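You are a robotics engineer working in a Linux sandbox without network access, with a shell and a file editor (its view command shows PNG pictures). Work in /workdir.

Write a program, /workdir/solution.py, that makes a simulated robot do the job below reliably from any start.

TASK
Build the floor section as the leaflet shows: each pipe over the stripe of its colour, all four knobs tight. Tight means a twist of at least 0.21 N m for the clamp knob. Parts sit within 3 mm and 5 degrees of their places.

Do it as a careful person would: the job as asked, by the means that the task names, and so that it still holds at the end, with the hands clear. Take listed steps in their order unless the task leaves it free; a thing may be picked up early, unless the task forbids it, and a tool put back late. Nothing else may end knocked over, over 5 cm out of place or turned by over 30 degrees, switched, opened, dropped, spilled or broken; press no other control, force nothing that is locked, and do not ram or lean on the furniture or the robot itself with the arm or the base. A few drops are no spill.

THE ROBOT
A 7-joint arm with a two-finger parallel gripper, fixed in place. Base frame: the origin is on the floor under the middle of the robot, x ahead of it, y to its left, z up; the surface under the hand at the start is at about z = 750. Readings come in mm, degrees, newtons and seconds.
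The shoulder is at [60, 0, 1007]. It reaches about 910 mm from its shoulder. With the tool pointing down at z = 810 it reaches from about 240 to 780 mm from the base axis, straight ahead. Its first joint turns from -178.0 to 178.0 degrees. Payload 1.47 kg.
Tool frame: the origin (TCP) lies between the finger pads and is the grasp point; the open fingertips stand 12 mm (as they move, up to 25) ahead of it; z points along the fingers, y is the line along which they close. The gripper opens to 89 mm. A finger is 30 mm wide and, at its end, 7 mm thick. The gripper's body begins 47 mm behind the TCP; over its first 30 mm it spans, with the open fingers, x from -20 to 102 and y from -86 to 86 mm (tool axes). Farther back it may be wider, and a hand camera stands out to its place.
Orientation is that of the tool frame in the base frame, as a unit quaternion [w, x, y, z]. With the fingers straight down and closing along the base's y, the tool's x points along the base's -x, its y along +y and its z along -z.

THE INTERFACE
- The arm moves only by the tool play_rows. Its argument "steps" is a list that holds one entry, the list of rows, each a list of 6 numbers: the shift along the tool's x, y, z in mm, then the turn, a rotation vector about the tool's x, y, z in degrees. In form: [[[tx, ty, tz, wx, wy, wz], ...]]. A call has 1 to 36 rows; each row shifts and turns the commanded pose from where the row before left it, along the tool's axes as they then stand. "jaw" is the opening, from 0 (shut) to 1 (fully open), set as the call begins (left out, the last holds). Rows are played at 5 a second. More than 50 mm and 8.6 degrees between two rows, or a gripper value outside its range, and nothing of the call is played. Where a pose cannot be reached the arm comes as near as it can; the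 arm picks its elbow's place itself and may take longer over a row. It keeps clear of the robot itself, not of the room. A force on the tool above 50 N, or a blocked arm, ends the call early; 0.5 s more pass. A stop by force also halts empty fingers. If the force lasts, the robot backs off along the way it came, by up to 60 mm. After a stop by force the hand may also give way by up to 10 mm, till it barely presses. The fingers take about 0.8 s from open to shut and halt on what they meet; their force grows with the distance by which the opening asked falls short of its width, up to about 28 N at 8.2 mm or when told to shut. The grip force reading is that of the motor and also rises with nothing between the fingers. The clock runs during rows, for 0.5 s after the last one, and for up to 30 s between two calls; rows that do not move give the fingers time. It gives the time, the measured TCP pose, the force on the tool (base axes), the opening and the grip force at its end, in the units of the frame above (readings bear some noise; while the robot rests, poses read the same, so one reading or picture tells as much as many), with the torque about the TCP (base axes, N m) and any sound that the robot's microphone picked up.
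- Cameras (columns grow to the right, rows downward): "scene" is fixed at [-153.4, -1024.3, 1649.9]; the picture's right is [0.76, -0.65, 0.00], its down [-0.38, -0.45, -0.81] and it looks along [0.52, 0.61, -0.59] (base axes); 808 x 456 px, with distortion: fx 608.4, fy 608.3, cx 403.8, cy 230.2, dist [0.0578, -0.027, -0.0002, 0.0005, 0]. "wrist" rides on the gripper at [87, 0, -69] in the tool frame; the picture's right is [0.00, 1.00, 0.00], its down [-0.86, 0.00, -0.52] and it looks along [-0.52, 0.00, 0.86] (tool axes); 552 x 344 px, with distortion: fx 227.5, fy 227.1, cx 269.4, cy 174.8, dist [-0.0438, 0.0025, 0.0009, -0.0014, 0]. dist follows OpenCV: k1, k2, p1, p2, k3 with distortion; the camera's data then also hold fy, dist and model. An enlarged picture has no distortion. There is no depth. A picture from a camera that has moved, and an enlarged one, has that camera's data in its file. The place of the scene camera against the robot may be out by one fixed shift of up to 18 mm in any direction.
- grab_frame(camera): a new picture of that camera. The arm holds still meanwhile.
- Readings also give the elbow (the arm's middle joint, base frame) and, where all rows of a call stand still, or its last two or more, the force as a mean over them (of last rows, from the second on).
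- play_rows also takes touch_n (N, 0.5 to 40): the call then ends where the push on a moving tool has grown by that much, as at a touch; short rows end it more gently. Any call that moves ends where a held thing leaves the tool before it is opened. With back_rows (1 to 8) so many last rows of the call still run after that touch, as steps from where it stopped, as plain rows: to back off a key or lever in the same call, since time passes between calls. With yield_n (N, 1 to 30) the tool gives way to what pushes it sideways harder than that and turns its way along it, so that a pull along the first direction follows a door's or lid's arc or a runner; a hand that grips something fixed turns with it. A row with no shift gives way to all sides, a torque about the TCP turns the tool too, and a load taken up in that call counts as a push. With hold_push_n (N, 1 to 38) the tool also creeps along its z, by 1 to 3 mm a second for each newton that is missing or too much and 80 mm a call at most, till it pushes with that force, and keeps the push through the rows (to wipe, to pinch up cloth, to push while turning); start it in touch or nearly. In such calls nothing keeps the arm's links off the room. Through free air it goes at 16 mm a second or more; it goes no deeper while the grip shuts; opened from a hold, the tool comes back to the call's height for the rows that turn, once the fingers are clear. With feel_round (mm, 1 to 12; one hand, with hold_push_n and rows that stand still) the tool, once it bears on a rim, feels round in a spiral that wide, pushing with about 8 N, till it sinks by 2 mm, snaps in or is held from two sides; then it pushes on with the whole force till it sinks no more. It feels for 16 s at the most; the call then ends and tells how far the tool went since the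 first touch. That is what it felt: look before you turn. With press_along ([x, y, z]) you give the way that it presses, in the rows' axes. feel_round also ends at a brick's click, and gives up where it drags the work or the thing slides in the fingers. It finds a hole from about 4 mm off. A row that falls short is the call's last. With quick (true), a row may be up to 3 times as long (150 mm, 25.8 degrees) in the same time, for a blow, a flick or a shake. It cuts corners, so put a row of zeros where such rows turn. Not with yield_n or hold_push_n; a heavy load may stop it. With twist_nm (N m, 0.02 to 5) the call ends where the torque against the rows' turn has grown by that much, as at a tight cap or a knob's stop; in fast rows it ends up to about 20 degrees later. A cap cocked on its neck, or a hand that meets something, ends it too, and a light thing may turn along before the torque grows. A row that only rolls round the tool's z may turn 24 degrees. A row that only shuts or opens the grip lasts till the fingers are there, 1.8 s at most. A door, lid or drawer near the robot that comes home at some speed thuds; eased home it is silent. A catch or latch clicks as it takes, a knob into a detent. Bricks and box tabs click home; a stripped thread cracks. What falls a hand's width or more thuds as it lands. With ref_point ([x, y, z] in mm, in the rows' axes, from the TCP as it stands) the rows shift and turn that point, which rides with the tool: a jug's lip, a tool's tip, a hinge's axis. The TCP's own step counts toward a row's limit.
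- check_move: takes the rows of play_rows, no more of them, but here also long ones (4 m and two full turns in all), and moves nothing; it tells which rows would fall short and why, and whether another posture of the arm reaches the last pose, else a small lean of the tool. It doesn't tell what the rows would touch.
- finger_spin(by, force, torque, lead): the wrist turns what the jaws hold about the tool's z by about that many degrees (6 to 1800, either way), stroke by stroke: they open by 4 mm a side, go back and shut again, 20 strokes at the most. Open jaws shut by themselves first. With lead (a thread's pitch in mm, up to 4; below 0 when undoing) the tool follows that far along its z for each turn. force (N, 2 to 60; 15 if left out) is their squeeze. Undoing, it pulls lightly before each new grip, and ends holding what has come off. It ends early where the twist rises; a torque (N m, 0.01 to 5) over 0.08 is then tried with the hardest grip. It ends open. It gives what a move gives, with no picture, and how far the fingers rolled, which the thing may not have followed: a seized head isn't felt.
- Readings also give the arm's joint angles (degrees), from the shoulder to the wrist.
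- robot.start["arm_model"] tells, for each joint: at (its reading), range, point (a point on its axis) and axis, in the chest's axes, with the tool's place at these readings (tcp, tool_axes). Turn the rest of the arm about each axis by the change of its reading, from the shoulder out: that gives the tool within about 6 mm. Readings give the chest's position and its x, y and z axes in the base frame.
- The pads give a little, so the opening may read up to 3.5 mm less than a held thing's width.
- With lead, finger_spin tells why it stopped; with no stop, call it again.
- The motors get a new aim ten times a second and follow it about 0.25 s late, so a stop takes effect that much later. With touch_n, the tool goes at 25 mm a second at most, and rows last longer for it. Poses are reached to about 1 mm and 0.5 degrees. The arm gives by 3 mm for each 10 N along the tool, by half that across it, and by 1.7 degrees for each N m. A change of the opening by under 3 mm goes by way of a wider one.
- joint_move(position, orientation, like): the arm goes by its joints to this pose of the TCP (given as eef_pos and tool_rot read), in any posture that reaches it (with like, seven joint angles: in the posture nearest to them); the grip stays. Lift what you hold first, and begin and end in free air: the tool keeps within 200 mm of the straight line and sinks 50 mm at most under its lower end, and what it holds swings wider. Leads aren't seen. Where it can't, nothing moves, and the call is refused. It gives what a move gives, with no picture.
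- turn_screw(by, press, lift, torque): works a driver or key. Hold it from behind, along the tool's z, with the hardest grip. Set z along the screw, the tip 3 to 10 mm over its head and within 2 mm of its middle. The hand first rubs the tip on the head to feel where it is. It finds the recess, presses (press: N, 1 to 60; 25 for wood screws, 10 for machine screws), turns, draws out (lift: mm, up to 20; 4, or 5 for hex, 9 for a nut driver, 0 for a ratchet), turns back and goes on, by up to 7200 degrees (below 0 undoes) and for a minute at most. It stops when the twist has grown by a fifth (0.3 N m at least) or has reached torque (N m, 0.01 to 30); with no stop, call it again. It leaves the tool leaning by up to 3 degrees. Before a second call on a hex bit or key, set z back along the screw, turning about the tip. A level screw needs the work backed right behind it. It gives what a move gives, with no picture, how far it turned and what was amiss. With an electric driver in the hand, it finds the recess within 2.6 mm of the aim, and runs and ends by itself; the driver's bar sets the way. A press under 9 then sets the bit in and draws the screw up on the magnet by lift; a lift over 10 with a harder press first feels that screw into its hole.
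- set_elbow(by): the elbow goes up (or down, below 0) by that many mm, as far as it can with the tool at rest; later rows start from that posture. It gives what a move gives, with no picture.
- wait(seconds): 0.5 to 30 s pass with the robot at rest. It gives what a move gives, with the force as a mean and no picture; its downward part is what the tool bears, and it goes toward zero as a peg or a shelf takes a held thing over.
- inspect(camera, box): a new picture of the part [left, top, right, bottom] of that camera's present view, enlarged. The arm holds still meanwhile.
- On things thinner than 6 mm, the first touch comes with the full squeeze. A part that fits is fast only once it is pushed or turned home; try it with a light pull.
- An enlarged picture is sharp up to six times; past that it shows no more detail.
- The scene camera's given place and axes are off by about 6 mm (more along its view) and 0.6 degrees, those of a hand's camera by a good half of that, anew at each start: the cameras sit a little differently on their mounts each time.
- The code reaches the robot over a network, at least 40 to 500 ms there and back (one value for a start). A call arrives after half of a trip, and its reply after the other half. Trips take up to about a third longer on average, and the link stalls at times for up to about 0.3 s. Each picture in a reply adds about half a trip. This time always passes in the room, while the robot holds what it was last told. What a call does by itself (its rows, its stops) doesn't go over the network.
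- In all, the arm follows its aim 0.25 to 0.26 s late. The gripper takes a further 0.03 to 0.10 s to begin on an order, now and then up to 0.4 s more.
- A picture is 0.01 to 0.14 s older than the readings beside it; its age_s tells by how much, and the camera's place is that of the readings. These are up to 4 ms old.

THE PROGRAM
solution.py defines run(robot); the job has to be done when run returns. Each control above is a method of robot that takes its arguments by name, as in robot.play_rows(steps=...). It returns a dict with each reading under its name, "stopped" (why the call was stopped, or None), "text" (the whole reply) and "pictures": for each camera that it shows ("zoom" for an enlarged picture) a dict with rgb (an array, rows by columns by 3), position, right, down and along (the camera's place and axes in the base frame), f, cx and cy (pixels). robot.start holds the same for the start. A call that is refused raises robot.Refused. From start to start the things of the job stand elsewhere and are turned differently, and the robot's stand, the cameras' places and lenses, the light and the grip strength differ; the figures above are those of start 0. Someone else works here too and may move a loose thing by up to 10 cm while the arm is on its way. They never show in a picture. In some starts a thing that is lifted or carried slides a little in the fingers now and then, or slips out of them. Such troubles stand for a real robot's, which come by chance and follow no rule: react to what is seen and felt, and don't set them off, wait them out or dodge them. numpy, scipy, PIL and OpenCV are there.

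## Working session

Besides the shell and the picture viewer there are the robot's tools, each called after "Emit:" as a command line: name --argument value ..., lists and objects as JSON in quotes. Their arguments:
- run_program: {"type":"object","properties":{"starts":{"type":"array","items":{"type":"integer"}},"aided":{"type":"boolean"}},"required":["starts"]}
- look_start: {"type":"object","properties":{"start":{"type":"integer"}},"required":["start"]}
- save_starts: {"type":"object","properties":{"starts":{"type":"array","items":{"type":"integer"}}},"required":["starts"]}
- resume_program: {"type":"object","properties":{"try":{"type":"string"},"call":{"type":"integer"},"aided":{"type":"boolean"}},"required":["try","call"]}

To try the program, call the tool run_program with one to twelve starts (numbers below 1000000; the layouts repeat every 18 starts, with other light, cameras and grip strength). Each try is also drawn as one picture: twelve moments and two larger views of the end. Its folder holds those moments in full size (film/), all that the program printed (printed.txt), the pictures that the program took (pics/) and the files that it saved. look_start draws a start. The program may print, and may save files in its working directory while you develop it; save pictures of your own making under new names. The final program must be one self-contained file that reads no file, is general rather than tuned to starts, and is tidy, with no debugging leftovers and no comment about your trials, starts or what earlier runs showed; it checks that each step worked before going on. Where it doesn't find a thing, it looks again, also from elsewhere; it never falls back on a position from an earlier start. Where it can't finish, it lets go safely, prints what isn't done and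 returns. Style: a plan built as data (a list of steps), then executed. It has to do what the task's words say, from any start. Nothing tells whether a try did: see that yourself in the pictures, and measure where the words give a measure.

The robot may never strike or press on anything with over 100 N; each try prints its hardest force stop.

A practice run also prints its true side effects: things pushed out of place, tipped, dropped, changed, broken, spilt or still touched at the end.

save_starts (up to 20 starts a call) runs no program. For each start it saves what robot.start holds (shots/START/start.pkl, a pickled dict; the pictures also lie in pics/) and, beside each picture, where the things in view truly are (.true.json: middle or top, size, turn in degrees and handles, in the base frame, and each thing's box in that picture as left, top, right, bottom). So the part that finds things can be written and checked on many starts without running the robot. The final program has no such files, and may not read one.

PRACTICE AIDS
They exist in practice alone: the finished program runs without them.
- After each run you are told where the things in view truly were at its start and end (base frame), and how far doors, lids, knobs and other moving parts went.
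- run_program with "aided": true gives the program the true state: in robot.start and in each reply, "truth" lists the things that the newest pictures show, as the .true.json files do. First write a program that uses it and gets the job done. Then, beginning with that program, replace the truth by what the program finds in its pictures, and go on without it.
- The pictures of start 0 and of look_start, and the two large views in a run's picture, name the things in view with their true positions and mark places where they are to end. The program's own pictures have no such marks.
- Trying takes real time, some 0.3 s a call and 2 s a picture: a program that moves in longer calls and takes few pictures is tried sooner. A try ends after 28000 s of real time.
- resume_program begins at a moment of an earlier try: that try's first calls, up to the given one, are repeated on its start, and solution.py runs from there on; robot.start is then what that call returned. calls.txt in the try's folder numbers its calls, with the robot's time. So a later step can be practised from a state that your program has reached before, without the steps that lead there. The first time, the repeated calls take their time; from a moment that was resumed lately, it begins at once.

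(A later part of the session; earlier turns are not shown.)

View /workdir/runs/032_start108/film.png

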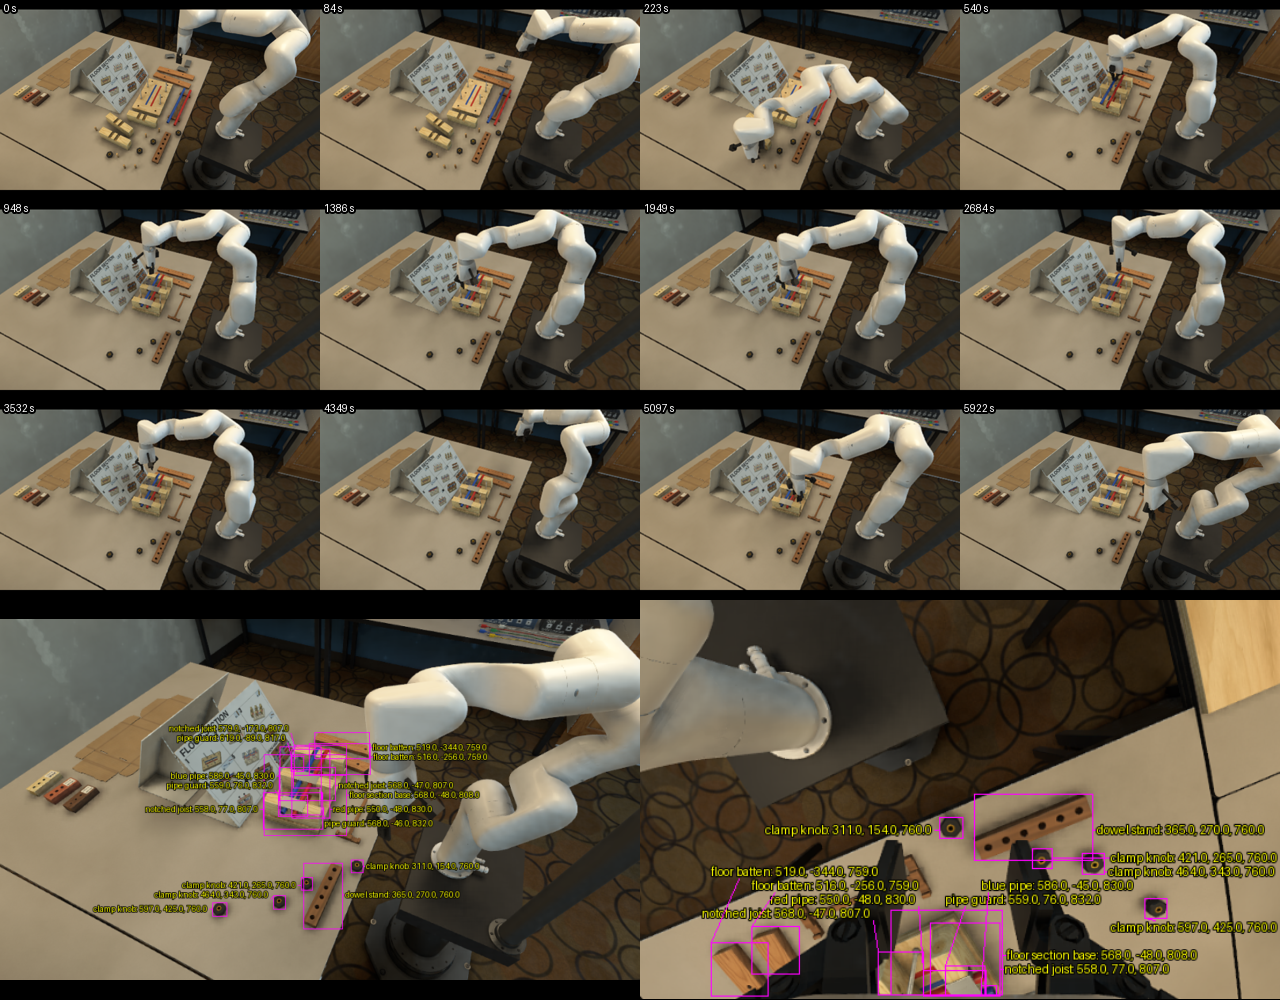

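```bash
cd /workdir; cat exp/keep.sh; ls runs/032_start108 runs/032_start108/film; ls runs/032_start108/pics | wc -l; ls runs/032_start108/pics | tail -5; grep -n "left the tool" runs/032_start108/calls.txt | head; sed -n 1,5p runs/032_start108/calls.txt | cut -c1-200; cat src/35_find.py
```

```text
# keeps the pictures of a run where a restart does not remove them
cd /workdir; for d in runs/$1_*; do mkdir -p data/$(basename $d); cp -l $d/pics/*zoom* data/$(basename $d)/ 2>/dev/null || cp $d/pics/*zoom* data/$(basename $d)/; done
runs/032_start108:
calls.txt
film
film.png
pics
printed.txt
solution.py

runs/032_start108/film:
00_0s.png
01_84s.png
02_223s.png
03_540s.png
04_948s.png
05_1386s.png
06_1949s.png
07_2684s.png
08_3532s.png
09_4349s.png
10_5097s.png
11_5922s.png
2006
995_zoom.png
997_zoom.json
997_zoom.png
999_zoom.json
999_zoom.png
1 1.1 s play_rows
2 5.0 s joint_move
3 6.4 s play_rows
4 6.7 s inspect
5 15.4 s play_rows

# ----------------------------------------------------------------------------- finding things

class Chart:
    """A grid over a part of the table, in which views are laid over one another."""

    def __init__(self, views, low, high, screens=(), step=2.0):
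        self.views, self.low, self.high, self.screens, self.step = views, low, high, screens, step
        self.xy = np.stack(np.meshgrid(np.arange(low[0], high[0], step), np.arange(low[1], high[1], step)), axis=-1)

    def covers(self, pose):
        return bool((pose[:2, 3] > self.low).all() and (pose[:2, 3] < self.high).all())

    def cells(self, z):
        return np.dstack([self.xy, z + 0 * self.xy[..., 0]])

    def layers(self, z, tint):
        """For each view, how strong each cell would be in the tint if it were at the height z."""
        cells = self.cells(z)
        for view in self.views:
            layer = sample(view.tinted(tint), view.project(cells))
            seen = np.isfinite(layer)
            seen[seen] = ~hidden(view.eye, cells[seen], self.screens)
            yield np.where(seen, layer, np.nan)

    def peaks(self, score, apart_by, least, most):
        """The highest cells, so many mm apart."""
        score, size = np.nan_to_num(score).astype(np.float32), 2 * round(apart_by / self.step) + 1
        tops = np.argwhere((score >= cv2.dilate(score, np.ones((size, size)))) & (score > least))
        return sorted(map(tuple, tops), key=lambda cell: -score[cell])[:most]

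    def slopes(self, z, tint, power):
        """The direction of the edges at the height z as a complex number, the mean of all views."""
        total, count = 0, 0
        for layer in self.layers(z, tint):
            along_y, along_x = np.gradient(cv2.GaussianBlur(layer, (0, 0), 0.8))
            slope = along_x + 1j * along_y
            seen, slope = np.isfinite(slope), np.nan_to_num(slope)
            total, count = total + (slope / (np.abs(slope) + FAINT * 0.6)) ** power, count + seen
        return total / np.maximum(count, 1)

    def matches(self, look, z, period, most):
        """The best level poses at the height z for the lines of `look`, which repeat after a turn by `period`."""
        points, tints, power = look.marks[0], look.marks[3], 2 if look.either else 1
        spots, inward = points[:, 0] + 1j * points[:, 1], -look.outward[:, 0] - 1j * look.outward[:, 1]
        margin, (rows, columns) = int(np.abs(spots).max() / self.step) + 2, self.xy.shape[:2]
        fields = [(np.pad(self.slopes(z, tint, power).astype(np.complex64), margin), (tints == tint).all(axis=1))
                  for tint in np.unique(tints, axis=0)]
        best, best_yaw = np.full((rows, columns), -1.0, np.float32), np.zeros((rows, columns))
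        for yaw in np.arange(0, period, math.degrees(1.5 / margin)):
            spin, score = np.exp(1j * math.radians(yaw)), np.zeros((rows, columns), np.float32)
            for values, chosen in fields:
                for cell, normal in zip(np.round(spots[chosen] * spin / self.step), (inward[chosen] * spin) ** power):
                    x, y = int(cell.real) + margin, int(cell.imag) + margin
                    window = values[y:y + rows, x:x + columns]
                    score += window.real * np.float32(normal.real) + window.imag * np.float32(normal.imag)
            best_yaw[score > best] = yaw
            best = np.maximum(best, score)
        return [level([*self.xy[cell], z], best_yaw[cell]) for cell in self.peaks(best / len(points), 12, 0.1, most)]

    def blobs(self, z, tint, radius):
        """The points at the heights z where a patch of about that radius stands out in the tint, the clearest first."""
        total, count = 0, 0
        for layer in self.layers(z, tint):
            seen, size = np.isfinite(layer).astype(np.float32), 0.65 * radius / self.step
            inner, outer = (cv2.GaussianBlur(np.nan_to_num(layer), (0, 0), blur) / cv2.GaussianBlur(seen, (0, 0), blur).clip(1e-3)
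                            for blur in (size, 2 * size))
            total, count = total + seen * (inner - outer), count + seen
        cells = self.cells(z)
        return np.reshape([cells[cell] for cell in self.peaks(total / np.maximum(count, 1), radius, 0.012, 400)], (-1, 3))


def clarity(view, ends):
    """How clearly the view shows an edge along each of the lines; NaN where it can't tell."""
    spots = view.project(ends[:, :1] + (ends[:, 1:] - ends[:, :1]) * np.linspace(0.1, 0.9, 8)[:, None])
    normals = unit(spots[:, -1:] - spots[:, :1])[..., ::-1] * [1, -1]
    step = Look(either=True).contrast(view, spots, normals, None, 1.5)
    seen = np.isfinite(step).sum(axis=1)
    return np.nansum(step / (step + 3 * FAINT), axis=1) / np.where(seen > 3, seen, np.nan)


def matched_edges(one, two):
    """The lines in space that would explain a straight edge in each of the two views."""
    rays = [view.rays(view.segments) for view in (one, two)]
    planes = [unit(np.cross(pair[:, 0], pair[:, 1])) for pair in rays]
    i, j = np.nonzero(np.abs(planes[0] @ planes[1].T - 0.74) < 0.25)  # neither the same plane nor opposed

    def cut(view, pairs, other, normals):
        reach = (normals @ (other.eye - view.eye))[:, None] / ((pairs * normals[:, None]).sum(axis=2) + 1e-9)
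        return view.eye + pairs * reach.clip(0, 2000)[..., None]

    first, second = cut(one, rays[0][i], two, planes[1][j]), cut(two, rays[1][j], one, planes[0][i])
    way = first[:, 1:] - first[:, :1]
    shares = (((second - first[:, :1]) * way).sum(axis=2) / ((way ** 2).sum(axis=2) + 1e-9)).clip(0, 1)
    shared = (shares[:, 1] - shares[:, 0]) * np.linalg.norm(way[:, 0], axis=1)
    return (first[:, :1] + way * shares[..., None])[shared > 12]


def between_edges(ends, worth, width, size):
    """The strips of that width and at most that size that lie between two of the lines.

    Gives, the worthiest first, the pose of each and how far along it the middle of the whole may lie.
    """
    ways, middles = unit(ends[:, 1] - ends[:, 0]), ends.mean(axis=1)
    spans = np.linalg.norm(ends[:, 1] - ends[:, 0], axis=1)
    i, j = np.nonzero(np.triu(np.abs(ways @ ways.T) > 0.99, 1))
    x = unit(ways[i] * spans[i, None] ** 2 + ways[j] * (spans[j] ** 2 * np.sign((ways[i] * ways[j]).sum(axis=1)))[:, None])
    along = ((np.concatenate([ends[i], ends[j]], axis=1) - middles[i, None]) * x[:, None]).sum(axis=2)
    across = middles[j] - middles[i] - x * along[:, 2:].mean(axis=1, keepdims=True)
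    slack = size - np.ptp(along, axis=1)
    fits = (np.abs(np.linalg.norm(across, axis=1) - width) < 2.2 + width / 40) & (slack > -6)
    for k in sorted(np.flatnonzero(fits), key=lambda k: -worth[i[k]] * worth[j[k]]):
        z = unit(np.cross(x[k], across[k]))
        z = z if z[2] > 0 else -z
        middle = middles[i[k]] + across[k] / 2 + x[k] * (along[k].min() + along[k].max()) / 2
        yield frame(middle, np.c_[x[k], np.cross(z, x[k]), z]), max(slack[k], 0) / 2 + 3


def flattened(pose):
    """The pose, turned till the steepest of its axes is vertical."""
    rising = np.abs(pose[2, :3]).argmax()
    axis = pose[:3, rising] * np.sign(pose[2, rising])
    return frame(pose[:3, 3], turn(unit(np.cross(axis, UP)) * math.degrees(math.acos(min(axis[2], 1)))) @ pose[:3, :3])


def table_like(colours):
    """Which of the colours, given against the table's, could be the table in light or shade."""
    return (np.abs(colours @ WOODY) < 0.16) & (colours @ LIGHT > -0.65)


class Finder:
    """Finds parts in a set of views, beside what the scene already holds."""

    def __init__(self, views, scene, *without):
        self.views, self.scene, self.screens = views, scene, scene.boxes(*without)

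    def near(self, point, most=4):
        """The views that show the point best: steeply and closely."""
        def merit(view):
            return view.scale(point) * unit(view.eye - point)[2] ** 4
        return sorted((view for view in self.views if view.shows(point)), key=merit, reverse=True)[:most]

    def rated(self, ends, sources):
        """The lines that could be edges of a part, and their worth: their length, as far as other views bear them out."""
        heights = ends[..., 2] - self.scene.floor
        ends = ends[((heights > 0) & (heights < 200)).all(axis=1) & (np.abs(unit(ends[:, 1] - ends[:, 0])[:, 2]) < 0.75)]
        for view in sources:
            ends = ends[~hidden(view.eye, ends.mean(axis=1), self.screens)]
        if not len(ends):
            return ends, np.zeros(0)
        votes = np.array([np.where(hidden(view.eye, ends.mean(axis=1), self.screens), np.nan, clarity(view, ends))
                          for view in self.views if view not in sources] + [np.full(len(ends), 0.3)])
        return ends, np.nanmean(votes, axis=0) ** 2 * np.linalg.norm(ends[:, 1] - ends[:, 0], axis=1)

    def edges(self):
        """Lines in space that two views show, with their worth."""
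        found = [self.rated(matched_edges(*pair), pair) for pair in itertools.combinations(self.views, 2)
                 if pair[0].shows(pair[1].ground(pair[1].centre, self.scene.floor))]
        return [np.concatenate(column) for column in zip((np.zeros((0, 2, 3)), np.zeros(0)), *found)]

    def slid(self, kind, pose, slack):
        """The fit of a part that may lie anywhere within the slack along its length."""
        spans = np.eye(6)[np.argmax(kind.size)] * slack
        return locate(self.near(pose[:3, 3]), kind.all_round or kind.look, pose, spans, [2] * 6, pose[:3, :3], self.screens,
                      [3, 3, 3, 6, 3, 3])

    def flat_fits(self, kind, chart, strip, z):
        """Fits of the part as it would lie at the level z with that face up."""
        width, height, turn_up = strip
        size = max(kind.size)
        face = Look([slab(size / 2, width / 2, 0, kind.look.tint)], either=kind.look.either, spacing=1 + size / 40)
        poses = chart.matches(face, z + height - apply(turn_up, kind.points())[:, 2].min(), 180, 10 + 2 * KIT[kind])
        return [self.slid(kind, pose @ frame([0, 0, -height]) @ turn_up, size / 8) for pose in poses
                if clearance(pose[None, :3, 3], self.screens)[0] > 0]

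    def free_edges(self, chart):
        """The edges over the chart that belong to no known thing, the worthiest first, and their worth."""
        ends, worth = self.edges
        middles = ends.mean(axis=1)
        free = np.flatnonzero(((middles[:, :2] > chart.low) & (middles[:, :2] < chart.high)).all(axis=1)
                              & (clearance(middles, self.screens, 3) > 2))
        best = free[np.argsort(-worth[free])[:1200]]
        return ends[best], worth[best]

    def hinged_fits(self, chart, evidence):
        """Fits of a guard that shows only one long edge clearly: its plate is swung round each such edge."""
        seeds, tried, plate = [], [], Look([Line(rectangle(-39.8, 39.8, 0, 43.2, 0)[1:])], either=True, spacing=3.0)
        for start, end in self.free_edges(chart)[0]:
            middle, way = (start + end) / 2, unit(end - start)
            if len(seeds) < 150 and length(end - start) < 86 and not any(
                    abs(way @ other) > 0.98 and length(np.cross(middle - place, other)) < 3 and length(middle - place) < 30
                    for place, other, _ in seeds):
                seeds.append((middle, way, length(end - start)))
        for (middle, way, span), side, swing in itertools.product(seeds, (1, -1), (-36, 0, 36)):
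            across, twists = unit(np.cross(UP, way)), lattice([43 - span / 2, 0, 0, 16, 0, 0], [3, 1, 1, 8, 1, 1])
            hinge = frame(middle, np.c_[side * way, side * across, np.cross(way, across)]) @ turned([swing, 0, 0])
            scores = sweep(self.near(middle), plate, hinge, twists, 1.2, hinge[:3, :3], self.screens)
            pose = nudged(hinge, twists[scores.argmax()], hinge[:3, :3]) @ frame([0, 21.6, -8.25])
            points = apply(pose, GUARD_BODIES[0])
            if points[:, 2].min() > self.scene.floor - 4 and clearance(points * 0.8 + points.mean(axis=0) * 0.2, self.screens).min() > -1:
                tried.append((scores.max() + evidence.fill(self.near(middle), pose) / 2, pose))
        return [self.finished(GUARD, twin) for _, pose in sorted(tried, key=lambda item: -item[0])[:20] for twin in GUARD.twins(pose)]

    def leaning_fits(self, kind, chart):
        """Fits of the part with one of its long faces between two edges in space."""
        (ends, worth), fits = self.free_edges(chart), []
        for width, height, turn_up in kind.strips:
            kept = []
            for pose, slack in itertools.islice(between_edges(ends, worth, width, max(kind.size)), 1500):
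                if not height:
                    pose = kind.plain(pose @ turn_up) @ inverse(turn_up)
                if len(kept) < 25 and not any(
                        (np.abs((pose[:3, :3] * other[:3, :3]).sum(axis=0)) > [0.997, 0.98, 0]).all()
                        and (np.abs(apply(inverse(other), pose[:3, 3])) < [reach, 4, 5]).all() for other, reach in kept):
                    kept.append((pose, slack))
            fits += [self.slid(kind, pose @ frame([0, 0, -height]) @ turn_up, slack) for pose, slack in kept]
        return fits

    def dowel_fits(self, chart):
        """Fits of standing dowels, at patches of their size and colour."""
        points = chart.blobs(self.scene.level_under(chart.cells(self.scene.floor)) + 20, WOODY, 5)
        points = [point for point in points[clearance(points, self.screens) > 3] if self.coloured(DOWEL, frame(point))]
        return [locate(self.near(point), DOWEL.look, frame(point), [8, 8, 0, 0, 0, 0], [1] * 6, screens=self.screens)
                for point in points[:60]]

    def knob_fits(self, chart, z):
        """Fits of knobs at the dark discs above the level z."""
        discs = [pose for pose in chart.matches(Look([Line(ring(15.5, 0), -LIGHT)]), z + 15, 1, 60)
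                 if clearance(pose[None, :3, 3], self.screens)[0] > 3 and self.coloured(KNOB, pose)]
        upright = sorted((locate(self.near(disc[:3, 3]), KNOB.look, shifted(disc, -5 * UP), [12, 12, 0, 0, 0, 15], [2, 2, 1, 1, 1, 15],
                                 screens=self.screens) for disc in discs[:20]), key=Fit.merit, reverse=True)
        return upright + [fit for best in upright[:5] for fit in self.tumbled(best.pose[:3, 3])]

    def colour_poses(self, kind, chart, evidence, most):
        """Poses that cover the patches of the part's colour."""
        axis, poses = 2 if kind.round else 0, []
        for cloud in evidence.patches(chart, most + 2):
            kept = []
            for pose in evidence.climb(self.near(cloud.mean(axis=0), 5), cloud):
                if not any(length((pose - other)[:3, 3]) < 3 and abs(pose[:3, axis] @ other[:3, axis]) > 0.98 for other in kept):
                    kept.append(pose)
            poses += [twin for pose in kept[:3] for twin in kind.twins(pose)]
            poses += [fit.pose for fit in self.tumbled(kept[0][:3, 3])] if kind is KNOB else []
        return poses

    def edge_fits(self, kind, chart, evidence):
        """Lists of fits, for the likeliest ways to rest first."""
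        if kind is DOWEL:
            yield self.dowel_fits(chart)
        if kind is KNOB:
            for rise in (0, BASE_THICKNESS, 55, 85, 105):
                yield self.knob_fits(chart, self.scene.floor + rise)
        for strip, z in itertools.product(kind.strips, self.scene.levels(kind)):
            yield self.flat_fits(kind, chart, strip, z)
        if kind.strips:
            yield self.leaning_fits(kind, chart)
        if kind is GUARD:
            fine = Chart(chart.views, chart.low, chart.high, chart.screens, 1.0)
            yield [self.slid(kind, pose @ frame([0, 0, -40]) @ ENDS[1], 2) for z in self.scene.levels(kind)
                   for pose in fine.matches(Look([GUARD_END], spacing=2.0), z + 80, 360, 6)]
            yield self.hinged_fits(chart, evidence)

    def guesses(self, kind, chart, evidence, most):
        """Lists of rough poses: by colour, if the part's is known, and then by edges."""
        if evidence.maps:
            yield self.colour_poses(kind, chart, evidence, most)
        for fits in self.edge_fits(kind, chart, evidence):
            fits = [fit for fit in fits if fit.support > 0.35 and (kind is GUARD or self.coloured(kind, fit.pose))]
            yield [fit.pose for fit in sorted(fits, key=Fit.merit, reverse=True)[:8 + 4 * most]]

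    def tumbled(self, point):
        """The fits of a knob at about that point, for the ways it could be turned that match best."""
        views, shifts = self.near(point), lattice([6, 6, 6, 0, 0, 0], [3] * 6)
        tried = []
        for tilt, step in ((0, 360), (25, 60), (50, 30), (90, 30), (135, 45), (180, 360)):
            for yaw, spin in itertools.product(range(0, 360, step), (0, 30)):
                pose = frame(point) @ turned([0, 0, yaw], [0, tilt, 0], [0, 0, spin])
                scores = sweep(views, KNOB.look, pose, shifts, 2, screens=self.screens)
                tried.append((scores.max(), nudged(pose, shifts[scores.argmax()])))
        tried.sort(key=lambda item: -item[0])
        poses = [pose for _, pose in tried[:3]] + [next(pose for _, pose in tried if pose[2, 2] * sign > 0.99) for sign in (1, -1)]
        return [settle(views, KNOB.look, pose, [3, 3, 3, 12, 12, 20], 3, pose[:3, :3], self.screens) for pose in poses]

    def refit(self, part, span=4.0):
        """The fit of a part that may have been shifted and turned a little on its support."""
        swing = 30 if part.kind is KNOB else min(20, math.degrees(1.5 * span / max(part.kind.size[:2])))
        if part.kind is DOWEL:
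            swing = 0 if abs(part.pose[2, 2]) > 0.9 else 15
        return locate(self.near(part.pose[:3, 3]), part.look(), part.pose, [span, span, 0, 0, 0, swing],
                      [span / 4, span / 4, 1, 1, 1, max(swing / 6, 0.3)], screens=self.screens)

    def finished(self, kind, pose):
        """The exact fit from a rough pose; it is level where the part lies flat on the table or the base."""
        views, look, fit = self.near(pose[:3, 3]), kind.all_round or kind.look, Fit(pose, 0, 0)
        for reach in (3, 2):
            fit = settle(views, look, fit.pose, [3, 3, 3, 6, 4, 4], reach, fit.pose[:3, :3], self.screens)
        pose = kind.plain(fit.pose)
        flat = flattened(pose)
        gap = apply(flat, kind.points())[:, 2].min() - self.scene.level_under(pose[:3, 3])
        if abs(gap) < 4 and np.abs(apply(flat, kind.points()) - apply(pose, kind.points())).max() < 5:
            levelled = self.refit(Part(kind, shifted(flat, -gap * UP)), 2)
            if levelled.support > fit.support - 0.1:
                return Fit(levelled.pose, max(levelled.support, fit.support), fit.count)
        return Fit(pose, fit.support, fit.count)

    def coloured(self, kind, pose):
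        """Whether the views show the part's colour at the pose."""
        tint, least, most = kind.shade
        inside = apply(pose, np.outer(np.linspace(-0.4, 0.4, 9), np.diag(kind.size)[np.argmax(kind.size)]))
        shades = np.concatenate([np.zeros(0)] + [
            (view.colour(inside) - view.brightness() - self.scene.table_colour)[~hidden(view.eye, inside, self.screens)] @ tint
            for view in self.near(pose[:3, 3])])
        shades = shades[np.isfinite(shades)]
        return len(shades) > 0 and least < np.median(shades) < most

    def possible(self, kind, fit):
        """Whether the part rests on something there, cuts into nothing and doesn't owe its edges to another thing."""
        points, middle = apply(fit.pose, kind.points()), apply(fit.pose, kind.bodies[0].mean(axis=0))
        if not self.scene.on_table(middle, 120):
            return False
        height, gap = points[:, 2].min() - self.scene.floor, clearance(points, self.screens).min()
        if fit.support > 0.8 and fit.fill > 0.25:
            return points[self.scene.on_table(points), 2].min(initial=middle[2]) > self.scene.floor - 5
        edges = apply(fit.pose, (kind.all_round or kind.look).edges(self.near(fit.pose[:3, 3])[0], fit.pose)[0])
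        borrowed = np.sum(clearance(edges, self.screens) < 0.3) > 0.45 * len(edges) and fit.fill < 0.25
        return height > -5 and gap > -12 and min(height, gap) < 14 and clearance(middle[None], self.screens)[0] > 0 and not borrowed

    def credible(self, kind, fit, others):
        """Whether the fit is good enough, and is not one of those other parts once more."""
        if fit.score() < 0.68 or fit.fill <= -0.15 * (kind is GUARD) or fit.count <= 20 or not self.near(fit.pose[:3, 3]):
            return False
        shared = np.mean(clearance(apply(fit.pose, kind.skin[0]), [part.box() for part in others]) < 1.5)
        return shared < 0.4 and self.possible(kind, fit)

    def judged(self, fit, evidence):
        fit.fill = evidence.fill(self.near(fit.pose[:3, 3], 5), fit.pose)
        return fit

    def find(self, kind, chart, most, hints=()):
        """Up to so many parts of that kind on the chart. Sure ones are taken at once, doubtful ones at the end."""
        parts, fits, evidence = [], [], Evidence(self.views, self.scene, kind)

        def accept(least):
            for fit in sorted(fits, key=Fit.rank, reverse=True):
                if len(parts) < most and fit.support > least and self.credible(kind, fit, self.scene.placed(kind) + parts):
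                    parts.append(Part(kind, fit.pose, fit.support > 0.8 and fit.pose[2, 2] > 0.995))
                    self.screens = self.screens + [parts[-1].box(1)]

        for poses in itertools.chain([hints], self.guesses(kind, chart, evidence, most)):
            for pose in poses:
                fits.append(self.judged(self.finished(kind, pose), evidence))
                fits[-1].support -= 0.1 * sum(other.kind is kind and other.box().distance(fits[-1].pose[:3, 3]) < 0
                                              for other in self.scene.refuted)
            accept(0.88)
            if len(parts) == most:
                break
        accept(0.5)
        return parts

    def fixture(self, blocks, lines, chart):
        """Boxes round the fixture that is made of these blocks, if the views show it."""
        look = Look([Line(rectangle(low[0], high[0], low[1], high[1], high[2]), RUDDY) for low, high in blocks] + lines, spacing=3.0)
        fits = [locate(self.near(pose[:3, 3]), look, pose, [6, 6, 0, 0, 0, 2], [1.5, 1.5, 1, 1, 1, 1], screens=self.screens)
                for pose in chart.matches(look, self.scene.floor - blocks[0][0][2], 180, 8)]
        best = max(fits, key=Fit.merit, default=None)
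        return [Box(best.pose, *block) for block in blocks] if best and best.support > 0.6 else []
```

```bash
cd /workdir && cat src/40_scene.py
```

```text
# ----------------------------------------------------------------------------- what is known of the table

PLAY = 2.3  # how far from its place a part is accepted


class Scene:
    def __init__(self, shoulder):
        self.base = None      # the pose of the base's top face
        self.floor = TABLE
        self.table_colour = None
        self.palette = Palette()
        self.table_outline = np.zeros((0, 3))  # the lines round a convex area that is surely table
        self.leaflet = []     # boxes
        self.fixtures = []    # boxes
        self.taken = []       # boxes round spots that were seen not to be bare
        self.loose = []       # parts
        self.built = {}       # for each step that is done its part, with the pose in the base's axes
        self.refuted = []     # parts that a closer look or a grip did not bear out
        self.missed = []      # tool poses at which a grip failed
        self.column = [Box(frame(shoulder), (-68, -68, -300), (68, 68, -70)),
                       Box(frame(shoulder), (-75, -100, -70), (75, 100, 70))]

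    def set_leaflet(self, pose, margin):
        """The leaflet leans back on its stand; the pose is that of its lower edge."""
        wide = 210 + margin
        self.leaflet = [Box(pose @ frame(rotation=turn([0, 30, 0])), (-margin, -wide, 0), (60, wide, 300 + margin)),
                        Box(pose, (70, -wide, 0), (400, wide, 120)), Box(pose, (150, -wide, 0), (400, wide, 265))]

    def base_box(self):
        return Box(self.base, (-150, -95, -BASE_THICKNESS), (150, 95, 0))

    def things(self, *without):
        """All that is known to stand on the table, as pairs of a material and a box."""
        found = [("leaflet", box) for box in self.leaflet] + [("fixture", box) for box in self.fixtures]
        found += [(part.kind, part.box()) for part in self.loose if part not in without]
        return found + self.section_things()

    def section_things(self):
        if self.base is None:
            return []
        found = [("base", self.base_box())] + [(y, Box(self.base, (-100, y - 6, -1), (100, y + 6, 0.1))) for y in STRIPE_ROWS]
        found += [("stud", Box(self.base, (x - r, y - r, 0), (x + r, y + r, top)))
                  for x, y in STUDS for r, top in ((4, STUD_HEIGHT), (7, 7))]
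        return found + [(part.kind, part.kind.box(self.base @ part.pose)) for part in self.built.values()]

    def section(self):
        """Boxes round the base, its studs and what is built on it."""
        return [box for _, box in self.section_things()]

    def section_look(self):
        return Look(BASE.lines + STUD_TOPS + [line.placed(part.pose) for part in self.built.values() for line in part.kind.look.lines])

    def levels(self, kind):
        """The heights at which a part of that kind is apt to lie flat."""
        return [self.floor] + [self.base[2, 3]] * (max(kind.size) < 100)

    def level_under(self, point):
        on_base = (np.abs(apply(inverse(self.base), point)[..., :2]) < [150, 95]).all(axis=-1)
        return np.where(on_base, self.base[2, 3], self.floor)

    def boxes(self, *without):
        return [box for _, box in self.things(*without)]

    def of_kind(self, kind):
        return [part for part in self.loose if part.kind is kind]

    def placed(self, kind):
        """All known parts of that kind, loose or built, with their poses in the room."""
        return self.of_kind(kind) + [Part(kind, self.base @ part.pose) for part in self.built.values() if part.kind is kind]

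    def missing(self, kind):
        return KIT[kind] - len(self.placed(kind))

    def add_missing(self, views, chart, kinds=KIT, hints=()):
        for kind in filter(self.missing, kinds):
            self.loose += Finder(views, self).find(kind, chart, self.missing(kind), [hint.pose for hint in hints if hint.kind is kind])

    def learn(self, views):
        """Takes the table's extent and the colours of all things from what is known to stand on it."""
        stands = np.vstack([box.corners[:, :2] for box in self.boxes()[len(self.leaflet):]])
        self.table_outline = ConvexHull(stands).equations
        cells = Chart(views, (150, -900), (950, 900), step=10).cells(self.floor)
        colours, sure = np.array([view.colour(cells) for view in views]), self.on_table(cells)
        colours -= np.nanmedian(colours[:, sure], axis=(0, 1))
        alike = table_like(colours).sum(axis=0) > 0.7 * np.isfinite(colours[..., 0]).sum(axis=0)
        areas = cv2.connectedComponents(cv2.erode(alike.astype(np.uint8), np.ones((5, 5)), borderValue=0) | sure)[1]
        self.table_outline = ConvexHull(np.vstack([stands, cells[areas == areas[sure][0], :2]])).equations
        self.palette.learn(views, self)

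    def review(self, views, chart, hints=()):
        """Brings what is known of the chart's area up to date with the views. The hints are parts that may be there."""
        if chart.covers(self.base):
            self.review_base(views)
        for part in sorted(self.loose, key=lambda part: -math.prod(part.kind.size)):
            if chart.covers(part.pose):
                self.review_part(part, views)
        self.add_missing(views, chart, hints=hints)
        if chart.covers(self.base) and not any(map(self.missing, KIT)):
            self.review_built(views)
            self.add_missing(views, chart)

    def review_base(self, views):
        look, boxes = self.section_look(), self.boxes()
        still = settle(views, look, self.base, [2, 2, 0, 0, 0, 1], 1.5, screens=boxes)
        moved = locate(views, look, self.base, [12, 12, 0, 0, 0, 4], [1.5, 1.5, 1, 1, 1, 1], screens=boxes)
        fit = moved if moved.support > still.support + 0.1 else still
        if fit.support > 0.6 and fit.count > 300:
            self.base = fit.pose

    def review_part(self, part, views):
        """A part that no longer fits is sought round its place, and forgotten unless its colour is still there."""
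        finder, place = Finder(views, self, part), part.pose[:3, 3]
        fit = finder.refit(part)
        if fit.count <= 40:
            return
        if fit.support > 0.75:
            part.pose = fit.pose
            return
        self.loose.remove(part)
        reach = max(part.kind.size) / 2 + 20
        found = finder.find(part.kind, Chart(views, place[:2] - reach, place[:2] + reach, self.leaflet), 1, [fit.pose])
        if found:
            found[0].sure |= part.sure and length(found[0].pose[:3, 3] - place) < 4
        elif Evidence(views, self, part.kind).fill(views, part.pose) > 0.35:
            found = [part]
        self.loose += found

    def review_built(self, views):
        """Pipes and guards that were knocked out of place count as loose again, and so do the guards if a pipe has to be laid anew."""
        for step in [step for step in self.built if step.kind in (*PIPES, GUARD)]:
            part = self.built.pop(step, None)
            if part is None:
                continue
            fit = self.seat_fit(step, views)
            if fit.count < 100 or (fit.support > 0.45 and self.in_place(step, fit.pose, PLAY + 0.3)):
                self.built[step] = part
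            elif fit.support > 0.7:
                self.loose.append(Part(step.kind, fit.pose))
            if step.kind in PIPES and step not in self.built and not self.in_notches(step, fit.pose):
                self.loose += [Part(GUARD, self.base @ self.built.pop(guard).pose) for guard in list(self.built) if guard.kind is GUARD]

    def seat_fit(self, step, views, *without):
        swing, stride = {KNOB: (30, 4), DOWEL: (0, 1)}.get(step.kind, (3, 1))
        seat, along = self.base @ step.seat, 18 if step.kind in (*PIPES, GUARD) else 6
        return locate(views, step.kind.look.anywhere(), seat, [along, 4.5, 0, 0, 0, swing], [0.75, 0.75, 1, 1, 1, stride],
                      seat[:3, :3], self.boxes(*without), [6, 6, 0, 0, 0, swing])

    def in_place(self, step, pose, play):
        seat = self.base @ step.seat
        askew = 0 if step.kind.round else abs(wrap(yaw_of(pose) - yaw_of(seat), 180))
        return apart(pose, seat) < play and askew < 1.5 * play and abs(pose[2, 3] - seat[2, 3]) < 3 and pose[2, 2] > 0.995

    def in_notches(self, step, pose):
        """Whether the step is a pipe's, and the pose is in its seat but for a shift along it."""
        seat = self.base @ step.seat
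        shift = apply(inverse(seat), pose[:3, 3])[0]
        return step.kind in PIPES and abs(shift) < 45 and self.in_place(step, shifted(pose, -shift * seat[:3, 0]), PLAY)

    def free_spots(self, part, chain, rest, room, most=8):
        """Poses on the table near the part, turned as `rest` but for their yaw, with about so much room all round."""
        boxes = self.boxes(part) + self.taken + self.column + [Box(self.base, (-190, -115, -30), (190, 115, 0))]
        half = np.divide(part.kind.size, 2)
        outline = apply(rest, shell(-half, half, 20))
        places = [np.array([x, y, self.floor - outline[:, 2].min()]) for x in range(200, 800, 20) for y in range(-700, 700, 20)]
        places = sorted((place for place in places if 280 < chain.radius(place) < 690),
                        key=lambda place: length(place - part.pose[:3, 3]))
        yaws = [0] if part.kind.round and abs(rest[2, 2]) > 0.9 else range(0, 180, 15)
        spots = []
        for gap in (room, room * 0.7, room * 0.5):
            for place in np.array(places)[clearance(np.array(places), boxes, gap) >= gap]:
                for pose in (level(place, yaw) for yaw in yaws):
                    points = apply(pose, outline)
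                    if (not any(apart(pose, spot) < 50 and abs(wrap(yaw_of(pose) - yaw_of(spot), 180)) < 40 for spot in spots)
                            and apart(pose, part.pose) > 20 and self.on_table(points, -np.ptp(points[:, 2]) * gap / room).all()
                            and clearance(points, boxes, gap).min() >= gap):
                        spots.append(pose)
                if len(spots) >= most:
                    return spots
        return spots

    def on_table(self, points, margin=0.0):
        """Which of the points are surely over the table, or within the margin of that."""
        return (points[..., :2] @ self.table_outline[:, :2].T + self.table_outline[:, 2] < margin).all(axis=-1)


# ----------------------------------------------------------------------------- planning grips and ways

TILTS = (0, 10, -10, 20, -20, 30, -30, 40, 50, 60)
RELEASE = 6     # the fingers let go by opening this much wider than the part
PATIENCE = 100  # s, for one search for a move


@dataclass
class Grip:
    pose: np.ndarray  # of the tool, in the part's axes
    roll: np.ndarray  # the turn of that pose round a pipe while it is taken
    width: float
    opening: float
    cost: float

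    def on(self, part_pose):
        return part_pose @ self.roll @ self.pose


@dataclass
class Move:
    part: Part
    grip: Grip
    target: np.ndarray
    cost: float


def way_out(pose):
    """The steepest way up that keeps to the plane of the pads."""
    return unit(UP - pose[:3, 1] * pose[2, 1])


def grips(part, scene):
    """All the ways to take hold of the part from above, as it rests."""
    kind, axes = part.kind, part.pose[:3, :3]
    rising = int(np.abs(axes[2]).argmax())
    up, height, fallen = np.eye(3)[rising] * np.sign(axes[2, rising]), kind.size[rising], axes[2, 2] < 0.7
    depth, lengthwise = (max(kind.depth, 20), kind.ends or kind.offsets) if fallen else (kind.depth, kind.offsets)
    if kind.round and rising == 2:
        sides = [(turn([0, 0, yaw])[:, 0], kind.size[0], (0,)) for yaw in range(0, 360, 15)]
    else:
        sides = [(np.eye(3)[along] * sign, kind.size[across], lengthwise if kind.size[along] == max(kind.size) else (0, 9, -9, 13, -13))
                 for along, across in itertools.permutations({0, 1, 2} - {rising}) if kind.size[across] <= 80
                 for sign in (1, -1)]
    depths = (depth, kind.shallow) if kind.shallow else (depth,)
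    under = scene.level_under(part.pose[:3, 3]) + 1
    for (along, width, offsets), tilt, spare, roll, depth in itertools.product(sides, TILTS, (14, 7), kind.rolls, depths):
        rotation = np.c_[along, np.cross(along, up), -up] @ turn([0, tilt, 0])
        tips = np.vstack([corners(*block) for block in finger_blocks(width)[:4]])
        sunk = min(depth * 0.4, height / 2) if height > 16 else height / 2  # the middle of the touch, under the top
        for rank, offset in enumerate(offsets):
            touch = along * offset + up * (height / 2 - sunk)
            pose = frame(touch - rotation[:, 2] * (tip_length(width) - depth + sunk), rotation)
            pose = shifted(pose, up * np.clip(under - apply(part.pose @ pose, tips)[:, 2].min(), 0, 20))
            cost = max(tilt, -1.5 * tilt) / 10 + (tilt != 0) + rank + (14 - spare) / 5 + 3 * (width > 60) + abs(roll) / 12
            tool = part.pose @ pose
            misses = [missed for missed in scene.missed if abs(tool[:3, 1] @ missed[:3, 1]) > 0.9 and apart(tool, missed) < 15]
            if sum(np.sum(tool[:3, :3] * missed[:3, :3]) > 2.9 for missed in misses) < 2:
                yield Grip(pose, frame(rotation=turn([roll, 0, 0])), width, min(width + spare, FULL_OPENING),
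                           cost + 6 * len(misses) + 8 * (depth != depths[0]))


class Planner:
    """Finds grips, viewpoints and ways that the arm reaches and that keep clear of what is known."""

    def __init__(self, chain, scene):
        self.chain, self.scene = chain, scene
        self.load = np.zeros((0, 3))  # points on the part in the hand, in tool axes
        self.deadline = math.inf      # the processor time at which a search ends with what it has found

    def begin_search(self):
        self.deadline = time.process_time() + PATIENCE

    def out_of_time(self):
        return time.process_time() > self.deadline

    def raised(self, pose):
        """The pose, lifted till hand and load pass over what is under them and round about."""
        scene = self.scene
        points = apply(pose, np.vstack([self.load, HAND_CORNERS]))
        tall = [part.box() for part in scene.loose if part.box().high[2] > scene.floor + 70]
        if scene.base is not None:
            tall.append(Box(scene.base, (-160, -95, 0), (160, 95, STUD_HEIGHT + 3)))
        needed = np.full(len(points), scene.floor + 85)
        for box in tall:
            beside = np.linalg.norm(np.maximum(np.maximum(box.low - points, points - box.high)[:, :2], 0), axis=1)
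            needed = np.maximum(needed, box.high[2] + 22 - np.maximum(beside - 35, 0))
        return shifted(pose, UP * max(0.0, (needed - points[:, 2]).max()))

    def arm_is_clear(self, joints):
        elbow, wrist = self.chain.forward(joints)[1][3:5]
        return clearance(np.linspace(elbow, wrist, 8), self.scene.leaflet, 70).min() >= 70

    def strain(self, pose, opening, boxes):
        """The cost of coming down to the pose: infinite if it is out of reach or the hand would touch anything."""
        tips, rest = (apply(pose, points) for points in hand_points(opening))
        if tips[:, 2].min() < self.scene.floor - 0.5 or rest[:, 2].min() < self.scene.floor + 6:
            return math.inf
        tip_gap, gap = 6.0, 12.0
        for back, rise in ((0, 0), (20, 0), (20, 25), (20, 70)):
            shift = way_out(pose) * back + UP * rise
            tip_gap, gap = clearance(tips + shift, boxes, tip_gap).min(), clearance(rest + shift, boxes, gap).min()
            if tip_gap < 0.5 or gap < 3.5:
                return math.inf
        joints = self.chain.solve(pose)
        if joints is None or not self.arm_is_clear(joints) or self.chain.solve(self.raised(pose), joints) is None:
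            return math.inf
        return (joints[6] / 110) ** 2 + (6 - tip_gap) / 3 + (12 - gap) / 4

    def cover(self, part, without=None):
        """A part that would be lifted along with this one, or None."""
        scene = self.scene
        bars = [Part(bar.kind, scene.base @ bar.pose) for bar in scene.built.values() if bar.kind.size[0] >= 300]
        return next((other for other in scene.loose + bars if other not in (part, without) and part.lies_under(other.box())), None)

    def grip_cost(self, part, grip, boxes):
        pose = grip.on(part.pose)
        if clearance(apply(pose, hand_points(grip.width)[0]), boxes, 1).min() < 0.3:
            return math.inf
        return grip.cost + self.strain(pose, grip.opening, boxes + [part.box(-3)])

    def connected(self, start, goal):
        try:
            self.route(start, goal)
        except Trouble:
            return False
        return self.chain.solve(goal) is not None

    def approachable(self, pose):
        """Whether the hand gets above the pose from an upright one in easy reach."""
        radius, bearing, z, heading = self.chain.polar(pose)[:4]
        upright = self.chain.from_polar([np.clip(radius, 340, 580), bearing, z, heading, 0, 0])
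        return self.connected(self.raised(upright), self.raised(pose))

    def passable(self, move):
        """Whether there is a way for the hand with the part in it."""
        half, grip, load = np.divide(move.part.kind.size, 2), move.grip, self.load
        self.load = apply(inverse(grip.pose), shell(-half, half, 20))
        start, goal = self.raised(grip.on(move.part.pose)), self.raised(move.target @ grip.pose)
        passable = self.chain.solve(start) is not None and self.approachable(goal) and self.connected(start, goal)
        self.load = load
        return passable

    def best_move(self, part, targets, drop=0.0, straight=False, without=None):
        """The best grip that takes the part to one of the targets, or None. `straight`: the hand ends upright."""
        boxes = self.scene.boxes(part, without) + self.scene.column
        if self.cover(part, without) or not len(targets):
            return None
        best, known, targets = Move(part, None, None, math.inf), {}, np.array(targets)
        for grip in sorted(grips(part, self.scene), key=lambda grip: grip.cost):
            if grip.cost >= best.cost - 1 or self.out_of_time():
                break
            ends = targets @ grip.pose + np.outer(np.eye(4)[2], np.eye(4)[3]) * drop
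            fit = np.flatnonzero((-ends[:, 2, 2] > (0.999 if straight else 0.45)) & (np.abs(ends[:, 2, 1]) < 0.6))
            cost = self.grip_cost(part, grip, boxes) if len(fit) else math.inf
            for i in fit if cost < best.cost and self.approachable(grip.on(part.pose)) else ():
                key = (np.round(ends[i], 2) + 0.0).tobytes()
                if key not in known:
                    known[key] = self.strain(ends[i], grip.width + RELEASE, boxes) + 4 * abs(ends[i, 2, 1])
                move = Move(part, grip, targets[i], cost + known[key])
                if move.cost < best.cost and self.passable(move):
                    best = move
        return best if best.grip else None

    def can_grip(self, part, boxes, most=math.inf):
        """Whether the boxes leave a grip on the part that costs no more than that."""
        return any(self.grip_cost(part, grip, boxes) < most for grip in grips(part, self.scene) if grip.cost < most)

    def moves_to(self, part, rest, sames, without, most):
        """Moves that leave the part turned as `rest`, after one of the turns `sames`, on a spot with plenty of room."""
        for spot in self.scene.free_spots(without or part, self.chain, rest, 100, most):
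            targets = [spot @ turned([0, 0, yaw]) @ rest @ same for same in sames for yaw in range(0, 360, 90 if part.kind.round else 180)]
            yield self.best_move(part, targets, without=without)

    def standing(self, part, without=None):
        """A move that stands the part upright on a free spot."""
        for room in (45, 100):
            spots = self.scene.free_spots(without or part, self.chain, AS_IT_IS, room)
            move = self.best_move(part, [spot @ same for spot in spots for same in part.kind.turns()], without=without)
            if move:
                return move
        return None

    def righting(self, part, without=None):
        """The same, or else a move to a rest from which the next move stands it upright."""
        kind, move = part.kind, self.standing(part, without)
        if move or not kind.stopover or part.pose[2, 2] > 0.7:
            return move
        moves = filter(None, self.moves_to(part, turned(kind.stopover), kind.turns(), without, 6))
        return next((move for move in moves if self.standing(Part(kind, move.target), without or part)), None)

    def way_round(self, part):
        """A move that rights the part, or else takes it as it lies to where that can be done."""
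        if self.cover(part) or not self.can_grip(part, self.scene.boxes(part)):
            return None
        move = self.righting(part)
        if move or part.upright():
            return move
        for aside in filter(None, self.moves_to(part, frame(rotation=flattened(part.pose)[:3, :3]), [AS_IT_IS], None, 6)):
            if self.righting(Part(part.kind, aside.target), part):
                return aside
            move = move or aside
        return move or next(filter(None, self.moves_to(part, frame(rotation=part.pose[:3, :3]), [AS_IT_IS], None, 3)), None)

    def blockers(self, part):
        """The loose part that lies on this one, or else the fewest but for which it could be gripped."""
        scene = self.scene
        if self.cover(part) in scene.loose:
            return [self.cover(part)]
        others = sorted(set(scene.loose) - {part}, key=lambda other: other.box().distance(part.box().corners).min())[:6]
        if not self.can_grip(part, scene.boxes(part, *others)):
            return []
        for other in others[::-1]:
            if self.can_grip(part, scene.boxes(part, *set(others) - {other})):
                others.remove(other)
        return others

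    def freeing(self, parts):
        """A move that takes one of the parts, or else what is in their way, to a free spot; or None."""
        waiting = list(parts)
        self.begin_search()
        for part in waiting:
            move = self.way_round(part)
            if move:
                return move
            self.scene.taken.append(part.box(55))
            waiting += [other for other in self.blockers(part) if other not in waiting]
        return None

    def shifts_to_open(self, part, boxes):
        """The shifts, the shortest first, by which the part would slide to where the hand can get at it."""
        scene, points = self.scene, apply(part.pose, part.kind.points())
        tips = np.vstack([box.corners for box in boxes])

        def room(shift):
            return min(clearance(points + shift + 3 * UP, boxes).min(), part.box().distance(tips - shift - 3 * UP).min())

        ways, snug = [turn([0, 0, yaw]) @ scene.base[:3, 0] for yaw in range(0, 360, 15)], min(room(0), 0) - 1.5
        for reach in range(5, 205, 5):
            ways = [way for way in ways if room(way * reach) > snug and scene.on_table(points + way * reach).all()]
            for shift in sorted((way * reach for way in ways if reach % 40 == 0), key=room, reverse=True):
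                if all(self.can_grip(Part(part.kind, shifted(part.pose, shift * share)), boxes, 15) for share in (0.75, 1)):
                    yield shift

    def dragging(self, part):
        """A pose with the shut fingers on the part's top, and a shift that drags it into the open; or None."""
        boxes, above = self.scene.boxes(part) + self.scene.column, part.pose[:3, 3] + 200 * UP
        top = above - UP * part.box().entry(above, -UP)
        poses = [frame(top, pointing(heading, tilt)) @ frame([0, 0, -tip_length(0)])
                 for tilt in (0, 10, -10) for heading in range(0, 360, 15)]
        poses.sort(key=lambda pose: self.strain(pose, 0, boxes) + 10 * length(pose[:2, 2]))
        for shift, pose in itertools.product(itertools.islice(self.shifts_to_open(part, boxes), 8), poses[:20]):
            if all(self.strain(on, 0, boxes) < math.inf for on in [pose, *between(pose, shifted(pose, shift), 20)]):
                return pose, shift
        return None

    def air(self, pose):
        """How far hand and load are from the tall things."""
        points = apply(pose, np.vstack([self.load, hand_points(0)[0][::5], *hand_points(60)]))
        return clearance(points, self.scene.leaflet + self.scene.column).min()

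    def viewpoint(self, target, distance, heading, aslant=0):
        """A pose from which the camera looks down on the target, `aslant` degrees off the vertical; or None."""
        bearing = self.chain.bearing(target)
        options = itertools.product((heading, bearing, bearing - 50, bearing + 50), range(-24, 49, 8), (19, 8, 30), (1, 0.8))

        def cost(option):
            way, tilt, slant, share = option
            return (abs(wrap(way - heading)) / 50 + abs(slant - tilt - aslant) / 12 + abs(tilt) / 16
                    + abs(slant - 19) / 5 + 10 * (1 - share))

        for way, tilt, slant, share in sorted(options, key=cost):
            rotation = pointing(way, tilt)
            ray = rotation @ turn([0, -slant, 0])[:, 2]
            pose = self.raised(frame(target - ray * distance * share - rotation @ CAMERA, rotation))
            joints = self.chain.solve(pose) if self.air(pose) > 20 else None
            if joints is not None and abs(joints[6]) < 160 and self.arm_is_clear(joints):
                return pose
        return None

    def route(self, start, goal):
        """Rows from one raised pose to another, swinging round the robot and, if need be, drawing in on the way."""
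        first, last = self.chain.polar(start), self.chain.polar(goal)
        gap = min(15, self.air(start) - 2, self.air(goal) - 2)
        ahead = self.chain.bearing(self.scene.leaflet[0].pose[:3, 3]) if self.scene.leaflet else 0
        rings = (0, 999), (0, 660), (300, 560), (340, 460), (340, 380)
        for lean, aside, (inner, outer) in itertools.product((1, 0), (0, 8, 16), rings):
            wide = [end + np.eye(6)[1] * aside * np.sign(end[1] - ahead) * (end[0] > outer) for end in (first, last)]
            drawn_in = [np.r_[np.clip(end[0], inner, outer), end[1:4], lean * end[4:]] for end in wide]
            stops = [first, wide[0], *drawn_in, wide[1], last]
            path, joints = [start], None
            for a, b in zip(stops, stops[1:]):
                change = b - a
                way = length([change[0], math.radians(change[1]) * max(a[0], b[0]), change[2]])
                count = math.ceil(max(way / 44, (abs(change[1] + change[3]) + length(change[4:])) / 7.5) - 1e-6)
                for i in range(1, count + 1):
                    path += between(path[-1], self.raised(self.chain.from_polar(a + change * i / count)), 49, 8.4)
            for pose in path[1:-1]:
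                joints = self.chain.solve(pose, joints)
                if joints is None or self.air(pose) < gap or not self.arm_is_clear(joints):
                    break
            else:
                return path[1:]
        raise Trouble("there is no clear way for the hand")
```

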